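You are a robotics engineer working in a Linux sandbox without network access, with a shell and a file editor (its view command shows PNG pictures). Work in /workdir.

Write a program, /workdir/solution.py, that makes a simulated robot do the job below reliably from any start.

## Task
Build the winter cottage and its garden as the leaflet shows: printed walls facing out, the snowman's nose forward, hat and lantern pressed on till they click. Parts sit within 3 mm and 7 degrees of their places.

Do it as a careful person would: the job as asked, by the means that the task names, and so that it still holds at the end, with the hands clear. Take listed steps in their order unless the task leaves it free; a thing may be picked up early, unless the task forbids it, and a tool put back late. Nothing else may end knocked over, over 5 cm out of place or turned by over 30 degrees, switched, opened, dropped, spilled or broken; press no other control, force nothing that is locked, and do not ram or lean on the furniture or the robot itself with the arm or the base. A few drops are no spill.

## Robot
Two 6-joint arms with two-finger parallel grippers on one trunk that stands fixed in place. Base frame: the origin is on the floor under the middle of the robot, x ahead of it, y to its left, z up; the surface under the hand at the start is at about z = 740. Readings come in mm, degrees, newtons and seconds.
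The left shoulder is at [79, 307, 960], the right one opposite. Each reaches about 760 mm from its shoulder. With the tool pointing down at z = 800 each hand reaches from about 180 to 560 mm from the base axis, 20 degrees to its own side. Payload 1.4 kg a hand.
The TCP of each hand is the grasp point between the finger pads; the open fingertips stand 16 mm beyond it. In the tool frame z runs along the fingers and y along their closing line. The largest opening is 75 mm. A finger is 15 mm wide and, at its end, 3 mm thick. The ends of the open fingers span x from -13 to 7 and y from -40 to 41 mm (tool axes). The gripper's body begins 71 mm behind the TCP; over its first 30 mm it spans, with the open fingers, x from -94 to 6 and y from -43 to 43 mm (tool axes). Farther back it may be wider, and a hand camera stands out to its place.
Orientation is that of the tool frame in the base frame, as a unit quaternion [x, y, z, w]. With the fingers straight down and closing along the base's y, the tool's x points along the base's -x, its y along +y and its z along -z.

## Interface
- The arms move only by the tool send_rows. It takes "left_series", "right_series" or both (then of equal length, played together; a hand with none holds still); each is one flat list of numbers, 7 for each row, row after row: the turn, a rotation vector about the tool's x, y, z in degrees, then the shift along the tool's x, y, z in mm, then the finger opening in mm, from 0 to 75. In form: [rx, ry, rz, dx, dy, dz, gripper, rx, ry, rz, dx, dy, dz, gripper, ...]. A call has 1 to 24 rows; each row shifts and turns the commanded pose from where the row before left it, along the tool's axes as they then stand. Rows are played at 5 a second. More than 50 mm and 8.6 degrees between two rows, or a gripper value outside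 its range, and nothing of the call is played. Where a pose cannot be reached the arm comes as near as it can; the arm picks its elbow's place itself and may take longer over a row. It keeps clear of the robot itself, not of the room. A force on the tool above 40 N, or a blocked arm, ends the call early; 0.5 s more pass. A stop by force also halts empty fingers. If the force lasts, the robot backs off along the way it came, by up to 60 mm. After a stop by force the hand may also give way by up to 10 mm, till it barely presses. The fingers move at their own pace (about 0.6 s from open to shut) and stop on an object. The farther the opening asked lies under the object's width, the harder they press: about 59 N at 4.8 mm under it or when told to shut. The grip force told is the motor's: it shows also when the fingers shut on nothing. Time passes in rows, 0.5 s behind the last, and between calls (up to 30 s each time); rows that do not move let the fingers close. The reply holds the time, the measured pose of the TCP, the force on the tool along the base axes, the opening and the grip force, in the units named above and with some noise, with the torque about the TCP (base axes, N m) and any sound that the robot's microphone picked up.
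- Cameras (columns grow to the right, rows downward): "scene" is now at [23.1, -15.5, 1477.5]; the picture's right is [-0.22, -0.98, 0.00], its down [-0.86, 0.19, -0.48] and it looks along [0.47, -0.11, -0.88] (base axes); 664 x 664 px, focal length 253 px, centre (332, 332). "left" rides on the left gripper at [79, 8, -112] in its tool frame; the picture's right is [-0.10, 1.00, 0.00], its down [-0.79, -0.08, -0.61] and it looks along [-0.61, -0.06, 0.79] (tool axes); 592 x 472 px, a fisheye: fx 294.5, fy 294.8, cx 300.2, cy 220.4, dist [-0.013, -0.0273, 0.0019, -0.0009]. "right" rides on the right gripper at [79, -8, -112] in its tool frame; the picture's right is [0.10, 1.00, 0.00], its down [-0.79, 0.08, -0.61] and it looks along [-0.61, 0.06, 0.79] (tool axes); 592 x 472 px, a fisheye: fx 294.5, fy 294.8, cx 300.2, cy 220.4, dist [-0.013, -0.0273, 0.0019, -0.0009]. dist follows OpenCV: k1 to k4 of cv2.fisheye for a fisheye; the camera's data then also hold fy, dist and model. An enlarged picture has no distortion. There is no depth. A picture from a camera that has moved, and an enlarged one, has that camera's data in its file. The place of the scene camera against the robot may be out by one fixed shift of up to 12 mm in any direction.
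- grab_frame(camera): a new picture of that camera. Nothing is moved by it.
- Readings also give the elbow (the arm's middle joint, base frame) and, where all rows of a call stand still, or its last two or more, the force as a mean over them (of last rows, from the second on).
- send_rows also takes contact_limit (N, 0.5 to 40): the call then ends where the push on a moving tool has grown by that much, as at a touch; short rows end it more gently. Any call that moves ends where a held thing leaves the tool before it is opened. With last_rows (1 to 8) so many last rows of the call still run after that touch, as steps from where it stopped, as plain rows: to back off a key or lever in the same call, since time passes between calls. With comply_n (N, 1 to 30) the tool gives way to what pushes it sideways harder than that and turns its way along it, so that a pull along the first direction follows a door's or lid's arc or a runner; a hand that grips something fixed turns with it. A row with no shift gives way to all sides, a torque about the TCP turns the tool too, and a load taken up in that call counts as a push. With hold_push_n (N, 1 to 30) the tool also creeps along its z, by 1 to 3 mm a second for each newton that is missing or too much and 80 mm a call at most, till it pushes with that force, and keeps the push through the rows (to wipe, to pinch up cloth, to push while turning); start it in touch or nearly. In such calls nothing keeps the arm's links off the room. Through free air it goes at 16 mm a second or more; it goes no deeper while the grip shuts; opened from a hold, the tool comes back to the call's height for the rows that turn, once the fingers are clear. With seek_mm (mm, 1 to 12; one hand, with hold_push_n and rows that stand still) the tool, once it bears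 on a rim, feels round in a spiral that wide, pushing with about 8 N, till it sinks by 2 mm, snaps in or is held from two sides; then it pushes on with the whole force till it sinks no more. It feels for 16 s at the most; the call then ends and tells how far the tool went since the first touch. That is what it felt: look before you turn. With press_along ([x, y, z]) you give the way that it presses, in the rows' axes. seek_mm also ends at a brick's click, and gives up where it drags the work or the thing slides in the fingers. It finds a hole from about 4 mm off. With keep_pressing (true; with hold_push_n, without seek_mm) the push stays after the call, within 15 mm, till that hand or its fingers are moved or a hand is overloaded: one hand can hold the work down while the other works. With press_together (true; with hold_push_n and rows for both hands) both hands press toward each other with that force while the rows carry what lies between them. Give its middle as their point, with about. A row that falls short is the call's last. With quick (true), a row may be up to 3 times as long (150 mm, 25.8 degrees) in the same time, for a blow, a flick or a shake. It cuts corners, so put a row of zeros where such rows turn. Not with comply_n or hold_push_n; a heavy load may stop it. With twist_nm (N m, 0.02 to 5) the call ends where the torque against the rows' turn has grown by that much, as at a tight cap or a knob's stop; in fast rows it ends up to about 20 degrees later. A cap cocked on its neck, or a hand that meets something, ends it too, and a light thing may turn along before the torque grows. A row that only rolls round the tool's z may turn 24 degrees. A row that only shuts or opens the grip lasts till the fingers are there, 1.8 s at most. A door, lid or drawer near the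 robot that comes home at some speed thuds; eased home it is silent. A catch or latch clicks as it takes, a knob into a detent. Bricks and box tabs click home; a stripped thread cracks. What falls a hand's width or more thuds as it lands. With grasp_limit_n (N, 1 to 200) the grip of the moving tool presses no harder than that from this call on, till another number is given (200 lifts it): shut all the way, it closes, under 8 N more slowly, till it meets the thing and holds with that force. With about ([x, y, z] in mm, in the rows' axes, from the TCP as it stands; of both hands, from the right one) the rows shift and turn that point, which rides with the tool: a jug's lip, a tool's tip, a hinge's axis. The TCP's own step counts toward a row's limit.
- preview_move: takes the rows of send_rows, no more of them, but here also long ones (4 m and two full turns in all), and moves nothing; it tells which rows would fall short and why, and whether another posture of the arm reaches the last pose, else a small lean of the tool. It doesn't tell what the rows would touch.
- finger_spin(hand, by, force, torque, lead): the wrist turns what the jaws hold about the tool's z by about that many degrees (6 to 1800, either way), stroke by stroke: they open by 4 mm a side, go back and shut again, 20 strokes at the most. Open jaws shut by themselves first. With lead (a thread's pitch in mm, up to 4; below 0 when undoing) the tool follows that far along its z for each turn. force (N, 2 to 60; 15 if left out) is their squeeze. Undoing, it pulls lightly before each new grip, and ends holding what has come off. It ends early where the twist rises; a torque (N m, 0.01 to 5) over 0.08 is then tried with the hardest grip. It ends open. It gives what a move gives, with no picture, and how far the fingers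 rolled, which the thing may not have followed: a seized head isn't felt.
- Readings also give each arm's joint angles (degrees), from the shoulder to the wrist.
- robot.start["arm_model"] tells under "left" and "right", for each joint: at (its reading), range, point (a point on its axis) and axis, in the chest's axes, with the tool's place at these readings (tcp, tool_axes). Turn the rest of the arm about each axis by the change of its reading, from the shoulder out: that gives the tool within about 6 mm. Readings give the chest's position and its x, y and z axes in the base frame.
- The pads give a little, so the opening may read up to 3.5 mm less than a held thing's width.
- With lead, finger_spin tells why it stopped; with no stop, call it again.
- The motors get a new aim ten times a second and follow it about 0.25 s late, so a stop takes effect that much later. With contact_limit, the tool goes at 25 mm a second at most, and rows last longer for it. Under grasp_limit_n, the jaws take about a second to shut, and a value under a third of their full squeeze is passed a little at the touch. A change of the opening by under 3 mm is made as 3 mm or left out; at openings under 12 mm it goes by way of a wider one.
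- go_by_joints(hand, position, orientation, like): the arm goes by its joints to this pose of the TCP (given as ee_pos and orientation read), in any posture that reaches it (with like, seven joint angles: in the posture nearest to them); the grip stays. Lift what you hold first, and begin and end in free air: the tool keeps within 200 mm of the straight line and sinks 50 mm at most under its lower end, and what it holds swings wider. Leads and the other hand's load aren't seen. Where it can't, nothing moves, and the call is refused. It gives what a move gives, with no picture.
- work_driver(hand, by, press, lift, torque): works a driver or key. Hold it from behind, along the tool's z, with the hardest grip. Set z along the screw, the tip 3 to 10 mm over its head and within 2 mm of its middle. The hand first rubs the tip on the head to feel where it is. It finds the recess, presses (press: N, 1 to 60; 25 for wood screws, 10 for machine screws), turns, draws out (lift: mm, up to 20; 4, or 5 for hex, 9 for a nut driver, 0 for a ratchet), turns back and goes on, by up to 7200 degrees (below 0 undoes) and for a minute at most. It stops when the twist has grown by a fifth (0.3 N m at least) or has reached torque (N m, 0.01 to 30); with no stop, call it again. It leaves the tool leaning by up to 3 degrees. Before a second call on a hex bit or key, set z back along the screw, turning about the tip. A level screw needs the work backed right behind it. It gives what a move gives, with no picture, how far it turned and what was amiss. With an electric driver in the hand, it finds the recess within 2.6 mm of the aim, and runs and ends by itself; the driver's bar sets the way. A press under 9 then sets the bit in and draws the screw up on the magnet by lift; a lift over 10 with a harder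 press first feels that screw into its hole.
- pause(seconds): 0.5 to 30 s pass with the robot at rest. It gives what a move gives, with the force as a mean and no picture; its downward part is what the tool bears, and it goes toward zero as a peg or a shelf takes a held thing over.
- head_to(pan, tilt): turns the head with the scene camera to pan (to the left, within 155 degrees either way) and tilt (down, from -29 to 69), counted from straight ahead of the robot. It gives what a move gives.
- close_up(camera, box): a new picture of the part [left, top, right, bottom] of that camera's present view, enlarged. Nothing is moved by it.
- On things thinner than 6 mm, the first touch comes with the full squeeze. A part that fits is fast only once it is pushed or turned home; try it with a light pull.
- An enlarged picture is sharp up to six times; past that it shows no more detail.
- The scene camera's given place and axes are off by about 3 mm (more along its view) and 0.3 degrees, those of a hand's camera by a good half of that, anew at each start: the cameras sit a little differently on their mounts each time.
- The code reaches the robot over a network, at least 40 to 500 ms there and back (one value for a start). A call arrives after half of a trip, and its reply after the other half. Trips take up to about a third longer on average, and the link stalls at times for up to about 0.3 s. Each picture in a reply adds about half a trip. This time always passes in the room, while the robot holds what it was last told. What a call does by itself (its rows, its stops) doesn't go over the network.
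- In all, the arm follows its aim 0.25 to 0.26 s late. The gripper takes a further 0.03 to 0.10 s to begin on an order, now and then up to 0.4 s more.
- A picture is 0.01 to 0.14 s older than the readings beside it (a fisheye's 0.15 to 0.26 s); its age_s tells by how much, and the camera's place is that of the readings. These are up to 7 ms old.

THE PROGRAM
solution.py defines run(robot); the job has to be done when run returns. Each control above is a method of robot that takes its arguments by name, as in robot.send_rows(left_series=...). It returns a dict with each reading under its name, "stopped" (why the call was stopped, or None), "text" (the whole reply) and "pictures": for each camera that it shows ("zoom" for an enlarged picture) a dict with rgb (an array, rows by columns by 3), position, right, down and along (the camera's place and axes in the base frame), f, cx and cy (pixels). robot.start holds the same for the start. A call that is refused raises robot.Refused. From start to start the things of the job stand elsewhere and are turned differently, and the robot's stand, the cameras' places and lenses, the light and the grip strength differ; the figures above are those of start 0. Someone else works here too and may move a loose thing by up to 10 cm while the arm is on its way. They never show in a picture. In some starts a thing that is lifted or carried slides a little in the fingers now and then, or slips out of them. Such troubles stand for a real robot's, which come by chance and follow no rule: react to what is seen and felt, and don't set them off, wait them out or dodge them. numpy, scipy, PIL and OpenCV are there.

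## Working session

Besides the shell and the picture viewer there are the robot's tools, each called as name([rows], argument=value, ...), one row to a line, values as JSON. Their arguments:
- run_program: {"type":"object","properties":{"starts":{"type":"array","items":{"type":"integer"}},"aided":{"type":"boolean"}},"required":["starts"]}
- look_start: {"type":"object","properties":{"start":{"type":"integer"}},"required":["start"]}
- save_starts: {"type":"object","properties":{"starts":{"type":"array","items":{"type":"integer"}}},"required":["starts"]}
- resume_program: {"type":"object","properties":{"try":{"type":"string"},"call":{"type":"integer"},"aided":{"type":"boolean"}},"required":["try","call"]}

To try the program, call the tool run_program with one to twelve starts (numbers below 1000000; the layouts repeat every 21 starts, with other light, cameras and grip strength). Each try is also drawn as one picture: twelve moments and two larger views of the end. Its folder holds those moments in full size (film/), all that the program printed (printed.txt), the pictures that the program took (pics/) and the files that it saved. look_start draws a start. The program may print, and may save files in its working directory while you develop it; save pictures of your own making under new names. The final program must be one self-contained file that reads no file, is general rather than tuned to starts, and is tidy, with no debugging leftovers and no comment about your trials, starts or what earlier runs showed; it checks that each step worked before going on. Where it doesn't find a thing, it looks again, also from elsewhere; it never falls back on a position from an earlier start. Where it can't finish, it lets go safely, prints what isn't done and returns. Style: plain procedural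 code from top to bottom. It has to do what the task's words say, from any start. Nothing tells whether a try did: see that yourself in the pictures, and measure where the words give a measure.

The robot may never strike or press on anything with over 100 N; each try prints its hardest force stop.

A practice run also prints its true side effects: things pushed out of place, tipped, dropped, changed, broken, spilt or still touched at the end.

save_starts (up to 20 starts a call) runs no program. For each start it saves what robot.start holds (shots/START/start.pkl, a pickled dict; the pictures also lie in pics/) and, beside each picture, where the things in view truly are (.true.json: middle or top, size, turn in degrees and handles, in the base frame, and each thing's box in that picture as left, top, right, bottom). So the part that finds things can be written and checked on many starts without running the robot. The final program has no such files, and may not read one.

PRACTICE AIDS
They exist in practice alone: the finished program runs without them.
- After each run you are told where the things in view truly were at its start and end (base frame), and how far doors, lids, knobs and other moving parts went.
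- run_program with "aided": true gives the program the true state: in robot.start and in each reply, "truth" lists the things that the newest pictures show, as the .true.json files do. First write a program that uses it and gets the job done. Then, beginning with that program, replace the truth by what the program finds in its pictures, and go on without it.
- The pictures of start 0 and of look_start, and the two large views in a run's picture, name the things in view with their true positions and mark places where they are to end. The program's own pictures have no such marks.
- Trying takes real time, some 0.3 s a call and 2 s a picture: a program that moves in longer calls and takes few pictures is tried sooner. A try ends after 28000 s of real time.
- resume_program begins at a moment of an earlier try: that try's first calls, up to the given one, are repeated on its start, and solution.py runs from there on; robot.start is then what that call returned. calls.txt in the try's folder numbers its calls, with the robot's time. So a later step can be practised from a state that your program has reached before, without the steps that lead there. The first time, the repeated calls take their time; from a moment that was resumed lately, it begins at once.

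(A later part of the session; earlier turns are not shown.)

```bash
cd /workdir/dev; cat act.py; cat look.py
```

```text
# ---------------------------------------------------------------- taking and setting down

DEPTHS = {"tea light": RECESS_DEPTH, "roof": 6, "snowman head": 24, "hat": 7, "lantern": 5.5}  # how far each goes in
PINNED = ("snowman head", "hat", "lantern")


def settle_at(cell, arm, T, within):
    """Moves the tool to T, and corrects once or twice if it rests farther off than that."""
    for _ in range(3):
        glide(cell, arm, T)
        trace_miss(arm, T)
        if np.linalg.norm(tool_pose(arm)[:3, 3] - T[:3, 3]) < within:
            break


def still_holds(cell, arm):
    """Whether the fingers are as far apart as the part is wide; if not, the part counts as lost."""
    thing = cell["things"][arm["holds"]]
    if arm["width"] < max(0.8, 0.6 * GRIPS[thing["kind"]][2] - 1.5):
        say("LOST", arm["holds"], arm["width"])
        thing.update(last=tool_pose(arm) @ thing["grip"], T=None, on=None)
        arm["holds"] = None
    return arm["holds"] is not None


def take(cell, name, arm, tool):
    """Looks at a part from above, grips it and lifts it. Tells whether the hand then holds it."""
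    thing = cell["things"][name]
    _, pad, width, squeeze = GRIPS[thing["kind"]]
    G = inv(thing["T"]) @ tool
    top = apply(thing["T"], thing["form"]["corners"])[:, 2].max()
    travel(cell, arm, lifted(tool, max(top + 10 - apply(tool, (0, 0, 16))[2], 35)), width + 11)
    if not sight_part(cell, arm, name):
        thing.update(last=thing["T"], T=None)
        return False
    tool = thing["T"] @ G
    high = tool_pose(arm)[2, 3] - tool[2, 3]
    over = lifted(tool, high - 6)
    follow(cell, arm, np.vstack([between(tool_pose(arm), over, eased(0)), between(over, tool, eased(high / 14))]))
    trace_miss(arm, tool)
    if np.linalg.norm(tool_pose(arm)[:3, 3] - tool[:3, 3]) > 1.3:
        settle_at(cell, arm, tool, 1.5)
    got = set_fingers(cell, arm, 0, grasp_limit_n=squeeze)
    say("gripped", name, got, DEV["last"][arm["hand"] + "_grip_force"])
    if not max(0.8, width - 6) < got < width + 3.5:
        set_fingers(cell, arm, width + 11)
        glide(cell, arm, lifted(tool_pose(arm), 30), 10)
        return False
    grip = inv(tool_pose(arm)) @ thing["T"]
    grip[1, 3] = inv(G)[1, 3]
    thing.update(grip=grip, on=arm["hand"])
    arm["holds"] = name
    glide(cell, arm, lifted(tool_pose(arm), 18), 6)
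    return still_holds(cell, arm)


def load_pose(cell, arm):
    return tool_pose(arm) @ cell["things"][arm["holds"]]["grip"]


def nearest_likeness(cell, arm, goal):
    """The goal, turned to where the hand can best set its load down; None if it can't at all."""
    thing = cell["things"][arm["holds"]]
    goals = goal @ likenesses(thing["kind"])
    costs = pose_costs(arm, goals @ inv(thing["grip"]), GRIPS[thing["kind"]][2] + 7, room_maps(cell))
    if not np.isfinite(costs.min()):
        costs = strain(arm, goals @ inv(thing["grip"]))
    return goals[costs.argmin()]


def clear_rise(cell, form, goal):
    """How far over its goal a part is clear of everything."""
    points = apply(goal, form["skin"][:, :3])
    return (height_at(widened(height_map(cell), 4), points) - points[:, 2]).max()


def look_at_both(cell, arm, goal, on):
    """Finds the held part in the hand, and its goal against the camera. Returns the goal, or None if a look failed."""
    thing = cell["things"][arm["holds"]]
    form = thing["form"]
    views = [hand_view(cell, arm)]
    views.append(hand_view(cell, arm, np.vstack([around(form, T, 4) for T in (goal, load_pose(cell, arm))])))
    if on in cell["things"]:
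        board = on if on in BOARDS else "base"
        place = inv(cell["things"][on]["T"]) @ goal
        if not sight_board(cell, arm, views, board, goal[:3, 3]):
            return None
        if on not in BOARDS:
            found = sight_thing(cell, arm, views[1], on, cell["things"][on]["T"], spread((0.5, 0.5, 0.1), (0.4, 0.4, 0.01)))
            cell["things"][on]["T"] = found["T"]
        goal = cell["things"][on]["T"] @ place
    for doubt in (((1.5, 1.5, 1.2), (1.5, 2.5, 1.5)), ((4, 2, 4), (3, 10, 3))):
        found = sight_load(cell, arm, views[1:], doubt)
        if found["share"] > 0.45:
            thing["grip"] = inv(tool_pose(arm)) @ found["T"]
            break
    return goal


def goal_axes(cell, arm, goal):
    """The pose of the part's leading end at its goal, with y along the fingers' closing line and z up."""
    across = (goal @ inv(cell["things"][arm["holds"]]["grip"]))[:3, 1] * (1, 1, 0)
    across /= np.linalg.norm(across)
    end = (0, 0, -PEG_DEPTH if cell["things"][arm["holds"]]["kind"] in FLAT else 0)
    return pose(np.stack([np.cross(across, (0, 0, 1)), across, (0, 0, 1)], 1), apply(goal, end))


def off_goal(cell, arm, goal):
    """How far the held part's leading end is from its goal: along, across, up."""
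    axes = goal_axes(cell, arm, goal)
    return (inv(axes) @ load_pose(cell, arm) @ inv(goal) @ axes)[:3, 3]


def steer(cell, arm, goal, rows, pushes=None):
    """Moves the held part through rows of: along, across and up from its goal, and its tilt toward along."""
    axes = goal_axes(cell, arm, goal)
    tool = inv(axes) @ goal @ inv(cell["things"][arm["holds"]]["grip"])
    arm["touch"] = inv(tool)[:3, 3]
    follow(cell, arm, [axes @ pose(turn("y", row[3]), row[:3]) @ tool for row in rows], pushes)
    off = off_goal(cell, arm, goal)
    say("steer to", np.round(rows[-1], 1), "off", off.round(1), DEV["last"][arm["hand"] + "_contact_force"], arm["width"])
    return off


def legs(start, *stops):
    """Rows for steer: straight, eased legs from stop to stop; each stop ends with the mm to go in a row."""
    rows = [np.hstack([start, 0])[:4]]
    for stop in stops:
        way = np.array(stop[:4]) - rows[-1]
        rows += list(rows[-1] + np.outer(eased(np.linalg.norm(way) / stop[4] - 1), way))
    return np.array(rows[1:])


def line_up(cell, arm, goal, aim, within):
    """Brings the held part to rest at this row for steer, with corrections as the readings ask."""
    off = off_goal(cell, arm, goal)
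    for _ in range(4):
        off = steer(cell, arm, goal, legs(off, tuple(aim) + (9,)))
        if np.hypot(*(off - aim[:3])[:2]) < within:
            break
    return off


def pass_gables(cell, arm, goal):
    """Lowers a side wall between the gables, one corner first."""
    off = line_up(cell, arm, goal, (-3, 0, 70, 6), 1.0)
    rows = legs(np.hstack([off, 6]), (-3, 0, 59.5, 6, 5), (0, 0, 59, 6, 3), (0, 0, 51, 6, 4))
    off = steer(cell, arm, goal, rows)
    return steer(cell, arm, goal, legs(np.hstack([off, 6]), (0, 0, 40, 0, 6), (0, 0, 14, 0, 10)))


def feel_round(cell, arm, goal, height, tilt):
    """Slides the lightly pressed part round in a growing spiral, so that it drops in, and then lowers it."""
    k = np.arange(22)
    radius = 1 + 0.27 * k
    spiral = np.stack([radius * np.sin(k * 1.05) - tilt / 3, radius * np.cos(k * 1.05), 0 * k + height - 3, 0 * k + tilt], 1)
    steer(cell, arm, goal, spiral)
    k = np.arange(12)
    radius = 3.3 - 0.3 * k
    return steer(cell, arm, goal, np.stack([radius * np.sin(k * 1.05), radius * np.cos(k * 1.05),
                                            np.linspace(height - 4, -2, 12), np.linspace(tilt, 0, 12)], 1))


def note_touch(cell, arm, height):
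    """The held part lies so many mm lower than thought: moves it along the camera's line of sight."""
    T = load_pose(cell, arm)
    ray = T[:3, 3] - camera_pose(arm)[:3, 3]
    cell["things"][arm["holds"]]["grip"] = inv(tool_pose(arm)) @ pose(None, -height * ray / ray[2]) @ T


def insert(cell, arm, goal, on):
    """Works the held part into its goal. Returns the goal as last seen if the part went in, else None."""
    kind = cell["things"][arm["holds"]]["kind"]
    depth = DEPTHS.get(kind, PEG_DEPTH)
    if kind == "side wall" and clear_rise(cell, cell["forms"][kind], goal) > 40:
        pass_gables(cell, arm, goal)
    for attempt in range(6):
        off = line_up(cell, arm, goal, (0, 0, depth + 3.5, 0), 0.6 if kind in PINNED else 0.9)
        off = steer(cell, arm, goal, legs(off, (0, 0, max(depth - 8, -3), 0, 2)))
        if off[2] > max(depth - 4.5, 1.8):
            if off[2] < depth + 4:
                note_touch(cell, arm, off[2] - depth + 0.5)
            if attempt == 0 or kind in PINNED:
                if attempt > 0:
                    steer(cell, arm, goal, legs(off, (0, 0, depth + 8, 0, 5)))
                    goal = look_at_both(cell, arm, goal, on)
                if goal is None or not still_holds(cell, arm):
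                    return None
                continue
            tilt = 4 * (-1) ** attempt
            line_up(cell, arm, goal, (-tilt / 3, 0, depth + 3, tilt), 2)
            off = feel_round(cell, arm, goal, depth, tilt)
        elif depth > 6:
            off = steer(cell, arm, goal, legs(off, (0, 0, -3, 0, 4)))
        if not still_holds(cell, arm):
            return None
        if off[2] < max(depth - 4.5, 1.8):
            return goal
    return None


def press_home(cell, arm, goal):
    """Presses the held part straight down, harder and harder, till it clicks."""
    for force in (10, 18, 26):
        forces = np.hstack([np.linspace(0, force, 8), [force] * 3, np.linspace(force, 0, 5)])
        steer(cell, arm, goal, [(0, 0, -1, 0)] * len(forces), np.outer(forces, (0, 0, -1)))
        if "click" in arm["text"]:
            return True
    return False


def let_go(cell, arm, T, on):
    """Opens the fingers round the part, which now stands at T, and lifts them clear of it."""
    thing = cell["things"][arm["holds"]]
    glide(cell, arm, lifted(tool_pose(arm), -0.3))
    set_fingers(cell, arm, GRIPS[thing["kind"]][2] + 8)
    thing.update(T=T, on=on)
    arm["holds"] = None
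    top = apply(T, thing["form"]["corners"])[:, 2].max()
    glide(cell, arm, lifted(tool_pose(arm), max(top + 8 - apply(tool_pose(arm), (0, 0, 16))[2], 25)), 12)


def put(cell, arm, goal, on):
    """Carries the held part to its goal on a board, a pin or the table, and leaves it there. Tells whether it sits."""
    name = arm["holds"]
    thing = cell["things"][name]
    turned = nearest_likeness(cell, arm, goal)
    likeness_back = inv(turned) @ goal
    travel(cell, arm, lifted(turned, clear_rise(cell, thing["form"], turned) + 11) @ inv(thing["grip"]))
    if not still_holds(cell, arm):
        return False
    seen = look_at_both(cell, arm, turned, on)
    say(truth(name.split()[0]))
    if seen is not None and on is None:
        steer(cell, arm, seen, legs(off_goal(cell, arm, seen), (0, 0, 3, 0, 6), (0, 0, -3, 0, 2)))
    elif seen is not None:
        seen = insert(cell, arm, seen, on)
    if seen is None:
        say("GAVE UP", name)
        if arm["holds"]:
            steer(cell, arm, turned, legs(off_goal(cell, arm, turned), (0, 0, 0, 0, 3)))
            let_go(cell, arm, load_pose(cell, arm), None)
        return False
    if thing["kind"] in ("hat", "lantern") and on is not None:
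        say("clicked", press_home(cell, arm, seen))
    goal = seen @ likeness_back
    let_go(cell, arm, goal, on if on in BOARDS or on is None else "base")
    found = sight_thing(cell, arm, hand_view(cell, arm, around(thing["form"], goal, 10)), name, goal,
                        spread((0.6, 0.6, 3), (1.5, 1.5, 4 if name == "snowman head" else 0.5)))
    say(truth(name.split()[0]))
    return found["share"] > 0.4


def install(cell, name, on, place):
    """Brings a part to its place, by way of stopovers where need be. Tells whether it sits there."""
    thing = cell["things"][name]
    for _ in range(8):
        if thing["T"] is None and not search(cell, name):
            return False
        move = plan_move(cell, name, cell["things"][on]["T"] @ place)
        if move is None:
            say("NO PLAN", name)
            return False
        say("plan", name, move["hand"], move["on"], round(move["cost"], 1), inverse(move["hand"], move["tool"]).round())
        arm = cell["arms"][move["hand"]]
        for other in cell["arms"].values():
            if other is not arm:
                park(cell, other)
        final = move["on"] == "goal"
        if take(cell, name, arm, move["tool"]):
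            goal = cell["things"][on]["T"] @ place if final else move["to"]
            if put(cell, arm, goal, on if final else move["on"]) and final:
                return True
    return False


def search(cell, name):
    """Looks for a part whose place isn't known."""
    thing = cell["things"][name]
    view, _ = scene_views(cell)
    score, T, on = find_part(cell, view, name)
    say("search", name, score, T if T is None else T[:3, 3], on)
    if score > 0.2:
        thing.update(T=T, on=on)
    return score > 0.2


def begin(robot):
    cell = {"robot": robot, "forms": kit_shapes(), "things": {}, "grips": {}, "level": np.eye(4),
            "arms": {hand: new_arm(robot.start, hand) for hand in SIDE}}
    for arm in cell["arms"].values():
        sync_command(cell, arm)
    robot.head_to(pan=0, tilt=60)
    return cell


# ---------------------------------------------------------------- looking

def zoom_box(lens, points, least):
    uv = project(lens, points)
    half = np.clip((uv.max(0) - uv.min(0)).max() / 2, least, 200)
    middle = np.clip((uv.max(0) + uv.min(0)) / 2, half, np.array(lens["rgb"].shape[1::-1]) - half)
    return [int(n) for n in np.hstack([middle - half, middle + half])]


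def hand_view(cell, arm, points=None):
    """What a hand's camera sees: all of it, or enlarged round these points."""
    hand, T = arm["hand"], camera_pose(arm)
    if points is None:
        picture = cell["robot"].grab_frame(camera=hand)["pictures"][hand]
    else:
        box = zoom_box(dict(arm["lens"], T=T), points, 50)
        picture = cell["robot"].close_up(camera=hand, box=box)["pictures"]["zoom"]
    view = dict(make_view(picture), T=T)
    if "wood" in arm:
        view["wood"] = arm["wood"]
    return view


def hand_screens(cell, arm, with_load=True):
    T = tool_pose(arm)
    screens = [(hand_shape(arm["hand"], arm["width"] + 0.5), T, 1.5)]
    if arm["holds"] and with_load:
        thing = cell["things"][arm["holds"]]
        screens.append((thing["form"], T @ thing["grip"], 2.0))
    return screens


def around(form, T, margin):
    """Points that span a shape with a margin."""
    low, high = form["corners"].min(0) - margin, form["corners"].max(0) + margin
    return apply(T, box(*np.stack([low, high], 1).ravel()))


def move_board(cell, name, T):
    """Gives a board a new pose, and with it all that stands in it."""
    change = T @ inv(cell["things"][name]["T"])
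    for other, thing in standing(cell).items():
        if other == name or thing["on"] == name:
            thing["T"] = change @ thing["T"]


def board_marks(cell, arm, name):
    """The edges that show where a board is: its own, and those of the parts that wait in the rack or the holder."""
    members = [other for other, thing in standing(cell).items() if other == name or name != "base" and thing["on"] == name]
    screens = screens_of(cell, members, 1.5) + hand_screens(cell, arm)
    back = inv(cell["things"][name]["T"])
    members = [(cell["things"][other]["form"], back @ cell["things"][other]["T"]) for other in members]

    def marks(view, T):
        placed = [(form, T @ P, -0.2) for form, P in members]
        return np.vstack([visible_marks(form, P, view["T"][:3, 3], screens + placed[:k] + placed[k + 1:])
                          for k, (form, P, _) in enumerate(placed)])
    return marks


def sight_board(cell, arm, views, name, pivot):
    """Finds a board in the hand's pictures, and shares what is amiss between the board and the arm's errors."""
    board, marks = cell["things"][name], board_marks(cell, arm, name)
    for shift, angle in ((0.25, 0.05) if name == "base" else (1.2, 0.4), (10, 3)):
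        own = spread((shift, shift, 0.15), (0.05, 0.05, angle))
        before = camera_doubt(arm, pivot) + own
        found = fit(views, marks, board["T"], pivot, 2 * before)
        trace_board(name, found, arm, views, marks, pivot)
        if found["share"] > 0.55 and found["count"] > 30 and found["surprise"] < 3.5:
            break
    else:
        return False
    for last in (False, True):
        if last:
            found = fit(views, marks, board["T"], pivot, before, False)
        doubt = arm["doubt"]
        learn_errors(arm, pivot, own, found)
        arm["doubt"] = arm["doubt"] if last else doubt
        T = shifted(board["T"], pivot, own @ np.linalg.solve(before, found["twist"]))
        move_board(cell, name, pose(turn("z", heading(T)), (T[0, 3], T[1, 3], TABLE + BOARDS[name])))
        for view in views:
            view["T"] = camera_pose(arm)
    return True


def sight_thing(cell, arm, view, name, T, doubt):
    """Fits a standing thing to a hand's picture, starting at T."""
    form = cell["things"][name]["form"]
    screens = screens_of(cell, [name]) + hand_screens(cell, arm)
    found = fit_shape([view], form, T, doubt, screens)
    found["colour"] = colour_match(view, form, found["T"], screens)[0]
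    trace(name, found, [view], form, found["T"], screens)
    return found


def sight_part(cell, arm, name):
    """Looks at a part from the hand over it and corrects its place. Tells whether it is about where it was thought."""
    thing, wide = cell["things"][name], hand_view(cell, arm)
    form = thing["form"]
    if thing["on"] in BOARDS:
        if not sight_board(cell, arm, [wide], thing["on"], thing["T"][:3, 3]):
            return False
        T, doubt = thing["T"], spread(0.5, (0.5, 0.5, 0.3) if thing["kind"] in FLAT else 1)
    else:
        screens = screens_of(cell, [name]) + hand_screens(cell, arm)
        score, T = match_near(wide, form, [thing["T"]], 9, screens)
        say("near", name, round(score, 2), (T - thing["T"])[:3, 3])
        if score < 0.2:
            return False
        T = match_near(wide, form, [T], 2.4, screens)[1]
        spin = 0.1 if thing["kind"] in ROUND and abs(T[2, 2]) > 0.99 else 6
        doubt = spread((1, 1, 0.2), (0.3, 0.3, spin)) + 0.5 * camera_doubt(arm, apply(T, form["centre"]))
    found = sight_thing(cell, arm, hand_view(cell, arm, around(form, T, 8)), name, T, doubt)
    if found["share"] < 0.35:
        return False
    thing["T"] = found["T"]
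    return True


def sight_load(cell, arm, views, doubt):
    """Fits the held part to the hand's pictures; doubt is given in mm and degrees along the tool's axes."""
    thing, T = cell["things"][arm["holds"]], tool_pose(arm)
    screens = screens_of(cell) + hand_screens(cell, arm, False)
    pinch = apply(T, (0, 0, GRIPS[thing["kind"]][1]))
    found = fit(views, lambda view, now: visible_marks(thing["form"], now, view["T"][:3, 3], screens),
                T @ thing["grip"], pinch, spread(*doubt, T[:3, :3]))
    found["colour"] = colour_match(views[-1], thing["form"], found["T"], screens)[0]
    trace("held " + arm["holds"], found, views, thing["form"], found["T"], screens)
    return found


def scene_views(cell):
    """The table as the head sees it with the arms out of the way: enlarged piece by piece, and whole."""
    for arm in cell["arms"].values():
        park(cell, arm)
    wide = make_view(cell["robot"].grab_frame(camera="scene")["pictures"]["scene"])
    tiles = []
    for x in (580, 310):
        for y in (260, -60, -380):
            box = zoom_box(wide, [(x, y, 750)], 0.25 * wide["f"])
            tiles.append(make_view(cell["robot"].close_up(camera="scene", box=box)["pictures"]["zoom"]))
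    views = mosaic(tiles), wide
    for view in views:
        view["T"] = cell["level"] @ view["T"]
    return views


def survey(cell):
    """Finds the boards, the leaflet and the loose parts. The base, level on the table, sets the frame for all."""
    view, wide = scene_views(cell)
    T = find_base(cell, view)
    if T is None:
        return False
    eye = view["T"][:3, 3]
    level = pose(turn("z", heading(T)), eye + (T[:3, 3] - eye) * (TABLE + BOARDS["base"] - eye[2]) / (T[2, 3] - eye[2]))
    cell["level"] = level @ inv(T)
    view["T"], wide["T"] = cell["level"] @ view["T"], cell["level"] @ wide["T"]
    add_thing(cell, "base", "base", level)
    find_rack(cell, view)
    find_holder(cell, view)
    find_leaflet(cell, wide)
    for name in ("roof", "green tree", "teal tree", "snowman body", "tea light", "gold tree", "snowman head",
                 "lamp post", "lantern", "hat"):
        add_thing(cell, name, name, None)
        score, T, on = find_part(cell, view, name)
        if score > 0.2:
            cell["things"][name].update(T=T, on=on)
    sides = np.hstack([apply(thing["T"], thing["form"]["corners"])[:, 1] for thing in standing(cell).values()])
    cell["band"] = sides.min() - 25, sides.max() + 25
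    return True


def calibrate(cell, arm):
    """Looks at the base from several postures, to learn how the arm's links stand off their motors."""
    base = cell["things"]["base"]["T"][:3, 3]
    bearing = np.degrees(np.arctan2(base[1] - 300 * SIDE[arm["hand"]], base[0] - 60))
    used = np.zeros((0, 6))
    poses = np.array([pose(R, base + (0, 0, 10) - far * R @ (-0.3, 0, 0.95) + turn("z", bearing) @ (ahead, aside, 0))
                      for spin in range(-120, 121, 30) for lean in (-15, 0, 15, 30) for roll in (-25, 0, 25)
                      for R in [turn("z", bearing + spin) @ turn("y", -lean) @ turn("x", roll) @ DOWN]
                      for far in (140, 190) for ahead in (-110, -40, 40) for aside in (-70, 70)])
    costs = pose_costs(arm, lifted(poses, -30), 75, room_maps(cell))
    poses, costs = poses[costs < 4], costs[costs < 4]
    joints = inverse(arm["hand"], poses) / (15, 15, 20, 20, 20, 45)
    for k in range(5):
        worth = -costs if k == 0 else np.linalg.norm(joints[:, None] - used, axis=2).min(1) - 0.2 * costs
        used = np.vstack([used, joints[worth.argmax()]])
        travel(cell, arm, poses[worth.argmax()], 75)
        view = hand_view(cell, arm)
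        if sight_board(cell, arm, [view], "base", base) and "wood" not in arm:
            arm["wood"] = wood_colour(view)
    return "wood" in arm
```

```bash
cd /workdir/dev; cat e10.py; cat e8.py; cat room.py; cat plan.py
```

```text
def rig(cell, arm, goal):
    axes = goal_axes(cell, arm, goal)
    tool = inv(axes) @ goal @ inv(cell["things"][arm["holds"]]["grip"])
    return axes, tool, inv(tool)[:3, 3]


def row_pose(axes, tool, row):
    row = np.hstack([row, 0, 0])
    return axes @ pose(turn("y", row[3]) @ turn("x", row[4]), row[:3]) @ tool


def go(cell, arm, goal, rows, pushes=None):
    axes, tool, spot = rig(cell, arm, goal)
    play(cell, arm, joints_for(arm, [row_pose(axes, tool, r) for r in rows]), None if pushes is None else np.array(pushes) @ axes[:3, :3].T, spot)
    return off_goal(cell, arm, goal)


def ramp(a, b, n):
    return list(np.linspace(np.hstack([a, 0, 0])[:5], np.hstack([b, 0, 0])[:5], n + 1)[1:])


def peck(cell, arm, goal, row, mode, speed, over=2.0, push=1.0, high=9.0, more=()):
    axes, tool, spot = rig(cell, arm, goal)
    q = joints_for(arm, row_pose(axes, tool, row))
    J = levers(arm, q, spot)
    up = joints_for(arm, lifted(row_pose(axes, tool, row), 1)) - q
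    if mode == "A":
        A = np.where(up < 0, -1, 1) * np.maximum(np.abs(up), [0.07, 0, 0.1, 0, 0, 0.13])
        A[[1, 3, 4]] = 0
        A[[1, 3, 4]] = np.linalg.solve(J[:, [1, 3, 4]], (0, 0, 1) - J @ A)
    elif mode == "B":
        now = link_angles(arm)
        q2 = q.copy(); q2[[0, 2, 5]] = now[[0, 2, 5]]
        q2[[1, 3, 4]] += np.linalg.solve(J[:, [1, 3, 4]], J @ (q - q2))
        q = q2
        A = np.zeros(6)
        A[[1, 3, 4]] = np.linalg.solve(J[:, [1, 3, 4]], (0, 0, 1))
    else:
        A = up
    n = int(round((high + over) / speed))
    hs = np.hstack([high * 0.6, high, high, np.linspace(high, -over, n + 1)[1:], -over])
    links = q + np.outer(hs, A)
    if mode == "B":
        links[:, 4] += np.hstack([0.6, 1.4, 1.4, np.clip((hs[3:] - 2) / (high - 2), 0, 1) * 1.4])
    links[0] = (link_angles(arm) + q) / 2 + hs[0] * A if off_goal(cell, arm, goal)[2] > row[2] - 1.5 else link_angles(arm) + (row[2] + 4 - off_goal(cell, arm, goal)[2]) * up
    pushes = np.zeros((len(links), 3)); pushes[-1, 2] = -push
    play(cell, arm, links, pushes, spot)
    return off_goal(cell, arm, goal)


def experiment(robot):
    cell = begin(robot)
    survey(cell)
    start = which_start(robot)
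    rng = np.random.default_rng(start)
    LOG = []
    name = {9: "window gable", 13: "door gable", 16: "fence 3", 8: "fence 1", 11: "side wall 1", 15: "fence 2"}[start]
    _, on, place = [s for s in building_steps() if s[0] == name][0]
    move = plan_move(cell, name, cell["things"][on]["T"] @ place)
    arm = cell["arms"][move["hand"]]
    calibrate(cell, arm)
    move = plan_move(cell, name, cell["things"][on]["T"] @ place)
    if move["hand"] != arm["hand"]:
        park(cell, arm); arm = cell["arms"][move["hand"]]; calibrate(cell, arm)
    if not take(cell, name, arm, move["tool"]): return say("no take")
    thing = cell["things"][name]
    goal, on = (cell["things"][on]["T"] @ place, on) if move["on"] == "goal" else (move["to"], move["on"])
    goal = nearest_likeness(cell, arm, goal)
    travel(cell, arm, lifted(goal, clear_rise(cell, thing["form"], goal) + 11) @ inv(thing["grip"]))
    goal = look_at_both(cell, arm, goal, on)
    say(name, on, arm["q"].round(), "lean", np.degrees(np.arccos(-tool_pose(arm)[2, 2])).round())
    checkpoint(cell, "ready")
    def log(tag, **k):
        LOG.append(dict(k, tag=tag, off=off_goal(cell, arm, goal), q=arm["q"], aim=arm["aim"], lag=arm["lag"], n=DEV["n"], width=arm["width"],
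                        rot=np.degrees(goal_axes(cell, arm, goal)[:3, :3].T @ rotvec(load_pose(cell, arm)[:3, :3] @ goal[:3, :3].T)), force=DEV["last"][arm["hand"] + "_contact_force"]))
        pickle.dump(LOG, open("log.pkl", "wb"))
        return LOG[-1]["off"]
    def relook():
        o = off_goal(cell, arm, goal)
        go(cell, arm, goal, ramp(o, (o[0], o[1], 14), 2) + ramp((o[0], o[1], 14), (0, 0, 24), 3), np.zeros((5, 3)))
        go(cell, arm, goal, legs((0, 0, 24), (0, 0, 15, 0, 4)))
        g = look_at_both(cell, arm, goal, on)
        return goal if g is None else g
    # landing on the flat
    for mode in "ABC":
        for speed in (2, 4.5):
            go(cell, arm, goal, legs(off_goal(cell, arm, goal), (0, 4, 26, 0, 9)), None)
            go(cell, arm, goal, legs(off_goal(cell, arm, goal), (0, 4.5, 15, 0, 5)))
            log("hover")
            for rep in range(5):
                peck(cell, arm, goal, (0, 4.5, 10), mode, speed)
                log("land", mode=mode, speed=speed, rep=rep)
    goal = relook()
    # static window
    shift = np.zeros(2)
    for k in range(30):
        if k % 10 == 9: goal = relook()
        aim = rng.uniform(-1.3, 1.3, 2)
        o = peck(cell, arm, goal, (*(aim - shift), 10), "A", 3.5, 3.5, 1.0)
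        log("peck", want=aim)
        if o[2] > 8: shift += 0.35 * np.clip(o[:2] - aim - shift * 0, -2, 2)
        if not still_holds(cell, arm): return
    goal = relook()
    # funnels
    for k in range(16):
        if k % 4 == 3: goal = relook()
        tilt, roll, fy = 6 * (-1) ** (k // 8), -6 * (k % 2), (1.5, 3)[k // 2 % 2]
        side = rng.choice([-1, 1]); roll *= side
        y0 = side * (-1.8 + rng.uniform(-0.7, 0.7))
        s = np.sign(tilt)
        rim = 10 + 20 * np.sin(np.radians(abs(tilt))) + 0.026 * abs(roll)
        o = off_goal(cell, arm, goal)
        go(cell, arm, goal, ramp(o, (o[0], o[1], 15), 2) + ramp((o[0], o[1], 15), (-4 * s, y0, rim + 6, tilt, roll), 3), np.zeros((5, 3)))
        peck(cell, arm, goal, (-4 * s, y0, rim, tilt, roll), "A", 3.5)
        o = log("f0", tilt=tilt, roll=roll, fy=fy, side=side, y0=y0, rim=rim)
        rows = ramp((-4 * s, y0, rim - 2, tilt, roll), (-4 * s, 1.5 * side, rim - 2, tilt, roll), 6)
        back = ramp(rows[-1], (-4 * s, 0, rim - 4, tilt, roll), 3)
        go(cell, arm, goal, rows + back, [(0, side * fy * (i + 1) / 6, -1) for i in range(6)] + [(0, side * fy * (2 - i) / 3, -1.5) for i in range(3)])
        o = log("f1")
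        if o[2] < rim - 1.5:
            rows = ramp((-4 * s, 0, rim - 4, tilt, roll), (1 * s, 0, rim - 4, tilt, roll / 2), 3) + ramp((1 * s, 0, rim - 4, tilt, roll / 2), (1 * s, 0, 4, 0, 0), 4) + ramp((s, 0, 4), (0, 0, -1.5), 3)
            go(cell, arm, goal, rows, [(s * f, 0, -1) for f in (0.5, 1, 1.5, 1.5, 1.5, 1, 0.5, 0, 0, 0)])
            log("f2")
        if not still_holds(cell, arm): return
    # the built-in seek
    for k in range(4):
        goal = relook()
        aim = rng.uniform(1, 2, 2) * rng.choice([-1, 1], 2)
        go(cell, arm, goal, legs(off_goal(cell, arm, goal), (*aim, 11.5, 0, 3)))
        log("s0")
        t = DEV["t"]
        r = robot.send_rows(**{arm["hand"] + "_series": [0, 0, 0, 0, 0, 0, 0] * 3}, hold_push_n=(4, 8)[k % 2], seek_mm=5, press_along=(-tool_pose(arm)[2, :3]).tolist())
        note_reply(arm, r); sync_command(cell, arm)
        log("s1", text=r["text"], took=DEV["t"] - t, stopped=r["stopped"])
        if not still_holds(cell, arm): return
    relook()
    print("\n" * 30)

def experiment(robot):
    names = [s[0] for s in building_steps()]
    if RESUME:
        cell = restore(robot, *RESUME)
    else:
        cell = begin(robot)
        cell["only"] = {13: names[:6], 9: names[:6], 16: names[6:9] + names[14:17], 8: names[6:8] + names[15:19]}.get(which_start(robot), names[9:14])
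        survey(cell)
        for arm in cell["arms"].values():
            calibrate(cell, arm)
            say(arm["errors"][:12], arm["errors"][18:])
            park(cell, arm)
    for name, on, place in building_steps():
        if cell["things"][name]["done"] or name not in cell["only"]: continue
        checkpoint(cell, name)
        ok = install(cell, name, on, place)
        cell["things"][name]["done"] = True
        say("RESULT", name, ok)
        if cell["things"][name]["T"] is None and name in ("lamp post", "snowman body"): break
    for arm in cell["arms"].values():
        park(cell, arm)
    checkpoint(cell, "end")
    scene_views(cell)


# ---------------------------------------------------------------- room for the hand

MAP_CORNER, MAP_SIZE = np.array([0, -750]), (950, 1450)
CLOUDS = {}


def hand_cloud(hand, opening):
    """Points all over the hand and wrist, in the tool's axes."""
    key = hand, int(np.ceil(opening / 2))
    if key not in CLOUDS:
        pieces = [piece["corners"] for piece in hand_shape(hand, 2 * key[1])["solids"]]
        pieces += [box(70, 106, 8 * SIDE[hand] - 18, 8 * SIDE[hand] + 18, -138, -102),
                   np.vstack([ring(42, z, 8, (-44, 0)) for z in (-205, -145)])]
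        CLOUDS[key] = np.vstack([np.vstack([corners, surface_points(corners, 5 if corners[:, 2].max() > 0 else 10)[:, :3]])
                                 for corners in pieces])
    return CLOUDS[key]


def at_trunk(points, margin):
    """Whether points lie at the robot's own trunk or the plate that carries its shoulders."""
    x, y, z = np.moveaxis(points, -1, 0)
    return (x < 158 + margin) & (np.abs(y) < 405 + margin) & (z > 878 - margin) & (z < 1020)


def relief(thing):
    """The top of a thing in mm over the table, on a grid of 1 mm: (where it lies on the map, heights)."""
    if thing.get("relief") is None or thing["relief"][0] is not thing["T"]:
        corners = apply(thing["T"], thing["form"]["corners"])[:, :2] - MAP_CORNER
        low = np.clip(corners.min(0), 0, MAP_SIZE).astype(int)
        high = np.clip(corners.max(0) + 2, 0, MAP_SIZE).astype(int)
        x, y = np.meshgrid(*(np.arange(a, b, dtype=np.float32) + c for a, b, c in zip(low, high, MAP_CORNER)), indexing="ij")
        heights = np.zeros(x.shape, np.float32)
        for piece in thing["form"]["solids"]:
            normals = piece["normals"] @ thing["T"][:3, :3].T
            top, bottom = np.full(x.shape, np.inf), np.full(x.shape, -np.inf)
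            for (nx, ny, nz), offset in zip(normals, piece["offsets"] - normals @ thing["T"][:3, 3] - 0.3):
                z = -(nx * x + ny * y + offset) / (nz if abs(nz) > 1e-6 else 1e-6)
                top, bottom = (np.minimum(top, z), bottom) if nz > -1e-6 else (top, np.maximum(bottom, z))
            heights = np.maximum(heights, np.where(top >= bottom, top - TABLE, 0))
        thing["relief"] = thing["T"], np.s_[low[0]:high[0], low[1]:high[1]], heights.clip(0, 235).round().astype(np.uint8)
    return thing["relief"][1:]


def height_map(cell, but=()):
    """The height of everything over the table; the neighbours' things at both sides count as a low wall."""
    heights = np.zeros(MAP_SIZE, np.uint8)
    if "band" in cell:
        heights[:, :int(cell["band"][0] - MAP_CORNER[1])] = heights[:, int(cell["band"][1] - MAP_CORNER[1]):] = 38
    for thing in standing(cell, but).values():
        where, top = relief(thing)
        heights[where] = np.maximum(heights[where], top)
    return heights


def widened(heights, by):
    return cv2.dilate(heights, cv2.getStructuringElement(cv2.MORPH_ELLIPSE, (2 * by + 1,) * 2))


def height_at(heights, points):
    i, j = (np.clip(points[..., k] - MAP_CORNER[k] + 0.5, 0, MAP_SIZE[k] - 1).astype(np.int32) for k in (0, 1))
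    return heights[i, j] + np.float32(TABLE)


def room_maps(cell, but=()):
    """Height maps with a growing gap kept round the parts; the first must never be entered."""
    heights = height_map(cell, but)
    boards = height_map(cell, [name for name in cell["things"] if name not in BOARDS])
    parts = np.where(heights > boards, heights, 0)
    return np.stack([np.maximum(widened(boards, gap), np.where(widened(parts, gap) > 0, widened(parts, gap) + gap, 0))
                     for gap in (2, 4, 7, 11)], -1)


def strain(arm, poses):
    """How awkward these tool poses are for the arm; infinite where it doesn't reach them with room to spare."""
    places = wrist_place(arm["hand"], inv(stand(arm)) @ poses)
    q = joints_at(places) - arm["errors"][18:24]
    spare = np.minimum(q - JOINT_RANGE[:, 0], JOINT_RANGE[:, 1] - q) - (3, 3, 3, 9, 12, 5)
    spare[:, 2] = REACH - np.hypot(places[:, 1], np.maximum(np.abs(places[:, 2]), places[:, 2] + 15))
    cost = 3 * np.exp(-spare.clip(0) / 12).sum(1) + ((q[:, 4] - 90) / 60) ** 2 + 0.3 * (q[:, 5] / 90) ** 2
    return np.where((spare > 0).all(1) & (places[:, 1] > 90), cost, np.inf)


def pose_costs(arm, poses, opening, maps):
    """The cost of having the open hand at each pose, having come from above."""
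    cost = strain(arm, poses)
    cloud = hand_cloud(arm["hand"], opening).astype(np.float32)
    for group in np.array_split(np.nonzero(np.isfinite(cost))[0], 1 + len(cost) // 400):
        T = poses[group].astype(np.float32)
        points = cloud @ T[:, :3, :3].transpose(0, 2, 1) + T[:, None, :3, 3]
        inside = (height_at(maps, points) + 0.5 > points[..., 2:]).any(1)
        points[..., 2] = np.where(points[..., 2] < 880, points[..., 2] + 50, points[..., 2])
        cost[group] += np.where(inside[:, 0] | at_trunk(points, 6).any(1), np.inf, inside[:, 1:] @ (3, 1.5, 0.5))
    return cost


# ---------------------------------------------------------------- choosing grips

GRIPS = {  # heights on the part where it may be pinched, where along the fingers, its width there, the squeeze (N)
    "tea light": ([13.5], 11, 36, 20), "roof": ([66], 7, 18, 30),
    "window gable": ([55, 68], 4, 3, 40), "door gable": ([55, 68], 4, 3, 40), "side wall": ([42], 4, 3, 40),
    "fence": ([17], 6, 3, 40), "gate post": ([30], 6, 12, 30),
    "green tree": ([33], 13, 29, 15), "teal tree": ([29], 13, 26, 15), "gold tree": ([26], 13, 23, 15),
    "snowman body": ([25.5], 9, 28.6, 25), "lamp post": ([23], 11, 10.4, 30),
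    "snowman head": ([8.5], 11.5, 22, 25), "hat": ([9.5], 11.5, 14, 40), "lantern": ([4.5], 12, 15, 40)}
FLAT = WALLS + ("fence",)
PEG_DEPTH, RECESS_DEPTH = 10.0, 4.0


def likenesses(kind):
    """The turns about its own z that leave a part looking the same."""
    count = 36 if kind in ROUND else {"gate post": 4, "fence": 2, "roof": 2}.get(kind, 1)
    return np.array([pose(turn("z", 360 * k / count)) for k in range(count)])


def grips_of(cell, kind):
    """The tool poses in which a part may be held, in the part's axes, and how much each is disliked."""
    if kind not in cell["grips"]:
        heights, pad, width, _ = GRIPS[kind]
        form, cloud = cell["forms"][kind], hand_cloud("right", width + 3)
        spins = range(0, 360 // len(likenesses(kind)), {"snowman head": 15, "roof": 90}.get(kind, 180))
        poses, costs = [], []
        for spin in spins:
            for lean in range(-75, 76, 5) if kind in FLAT else range(-135, 136, 10 if kind == "snowman head" else 5):
                for height in heights:
                    R = turn("z", spin) @ turn("y", -lean) @ DOWN
                    G = pose(R, (0, 0, height) - pad * R[:, 2])
                    points = apply(G, cloud)
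                    points = points[np.linalg.norm(points - form["centre"], axis=1) < form["radius"]]
                    if (distance_to(form["solids"], points) > 0).all():
                        poses.append(G)
                        unseen = 6 * (kind == "snowman head" and R[1, 0] > 0)
                        costs.append(min((lean / 22) ** 2, 4 + abs(lean) / 22) + 0.3 * heights.index(height) + unseen)
        cell["grips"][kind] = np.array(poses), np.array(costs)
    return cell["grips"][kind]


def grip_costs(cell, kind, T, opening, maps, grips):
    """For each hand and grip, the least cost of holding a part that stands at T, and the tool's pose for it."""
    poses = T @ likenesses(kind) @ grips[:, None]
    costs = np.array([pose_costs(cell["arms"][hand], poses.reshape(-1, 4, 4), opening, maps).reshape(poses.shape[:2])
                      for hand in SIDE])
    return costs.min(2), poses[np.arange(len(grips)), costs.argmin(2)]


def free_spots(cell, name, count):
    """Places on the table, in reach of both hands where possible, with room all round for a part."""
    heights = height_map(cell, [name])
    room = cv2.distanceTransform((heights == 0).astype(np.uint8), cv2.DIST_L2, 3)
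    points = grid(230, 520, -420, 300, 10, TABLE).reshape(-1, 3)
    room = height_at(room, points) - TABLE - cell["things"][name]["form"]["radius"] * 0.8
    worth = np.where(room > 12, np.minimum(room, 45) - 0.08 * np.hypot(points[:, 0] - 340, points[:, 1]), -np.inf)
    spots = []
    while len(spots) < count and np.isfinite(worth.max()):
        spots.append(points[worth.argmax()])
        worth[np.linalg.norm(points - spots[-1], axis=1) < 70] = -np.inf
    return spots


def stopovers(cell, name):
    """Where a part may be put down for a new grip: (pose, the board that it then stands in)."""
    things = cell["things"]
    form, kind = things[name]["form"], things[name]["kind"]
    if kind in FLAT:
        slots = [(things["base"]["T"] @ pose(turn("z", a), (x, y, 0)), "base") for x, y, a in SLOTS.values()]
        slots += [(things["rack"]["T"] @ pose(None, (x, y, 0)), "rack") for x, y in RACK_SLOTS]
        heights = height_map(cell, [name])
        return [(T @ pose(turn("z", a)), on) for T, on in slots for a in (0, 180)[:2 // len(likenesses(kind))]
                if (height_at(heights, apply(T, grid(-41, 41, -2, 2, 2))) < T[2, 3] + 2).all()]
    found = []
    for spot in free_spots(cell, name, 4):
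        for k, (a, b) in enumerate(RESTS[kind][2]):
            T = at_rest(form, turn("x", a) @ turn("y", b), TABLE)
            T[:2, 3] -= apply(T, form["centre"])[:2]
            yaws = [0] if kind in ROUND and abs(T[2, 2]) > 0.99 else range(0, 360, 30)
            found += [(pose(turn("z", yaw), spot * (1, 1, 0)) @ T, None) for yaw in yaws]
    return found


def plan_move(cell, name, goal):
    """The first leg of the cheapest way to bring a part to its goal, with stopovers if need be, or None."""
    thing = cell["things"][name]
    kind, maps = thing["kind"], room_maps(cell, [name])
    grips, dislike = grips_of(cell, kind)
    wide, narrow = GRIPS[kind][2] + 11, GRIPS[kind][2] + 7
    take, tools = grip_costs(cell, kind, thing["T"], wide, maps, grips)
    onward = grip_costs(cell, kind, goal, narrow, maps, grips)[0] + dislike
    stops, target = [(goal, "goal")], np.zeros(take.shape, int)
    if (take + onward).min() > 16 and np.isfinite(take).any():
        stops += stopovers(cell, name)
        rests = np.array([grip_costs(cell, kind, T, wide, maps, grips)[0] for T, _ in stops[1:]]).reshape((-1,) + take.shape)
        risks = np.array([10 if T[2, 2] > 0.99 else 14 for T, _ in stops[1:]])
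        for _ in range(3 if len(rests) else 0):
            through = rests + dislike + ((rests + onward).min((1, 2)) + risks)[:, None, None]
            target = np.where(through.min(0) < onward, through.argmin(0) + 1, target)
            onward = np.minimum(onward, through.min(0))
    best = np.unravel_index((take + onward).argmin(), take.shape)
    if not np.isfinite((take + onward)[best]):
        return None
    T, on = stops[target[best]]
    return {"hand": list(SIDE)[best[0]], "tool": tools[best], "to": T, "on": on, "cost": (take + onward)[best]}


def building_steps():
    """The parts in the leaflet's order: (name, what it sits on, its pose on that)."""
    def slot(name):
        x, y, angle = SLOTS[name]
        return "base", pose(turn("z", angle), (x, y, 0))

    steps = [("tea light", "base", pose(None, RECESS + (-RECESS_DEPTH,))),
             ("window gable",) + slot("back"), ("door gable",) + slot("door"),
             ("side wall 1",) + slot("right"), ("side wall 2",) + slot("left"),
             ("roof", "base", pose(None, RECESS + (49.1,)))]
    steps += [(name, "base", pose(None, HOLES[name] + (-PEG_DEPTH,)))
              for name in ("green tree", "teal tree", "gold tree", "snowman body", "lamp post")]
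    steps += [("lantern", "lamp post", pose(None, (0, 0, 64.5))), ("snowman head", "snowman body", pose(None, (0, 0, 39.5))),
              ("hat", "snowman body", pose(None, (0, 0, 56.5)))]
    steps += [("gate post %d" % (k + 1), "base", pose(None, place + (-PEG_DEPTH,))) for k, place in enumerate(GATE)]
    fences = ("far right", "far left", "front right", "front left")
    return steps + [("fence %d" % (k + 1),) + slot(place) for k, place in enumerate(fences)]
```

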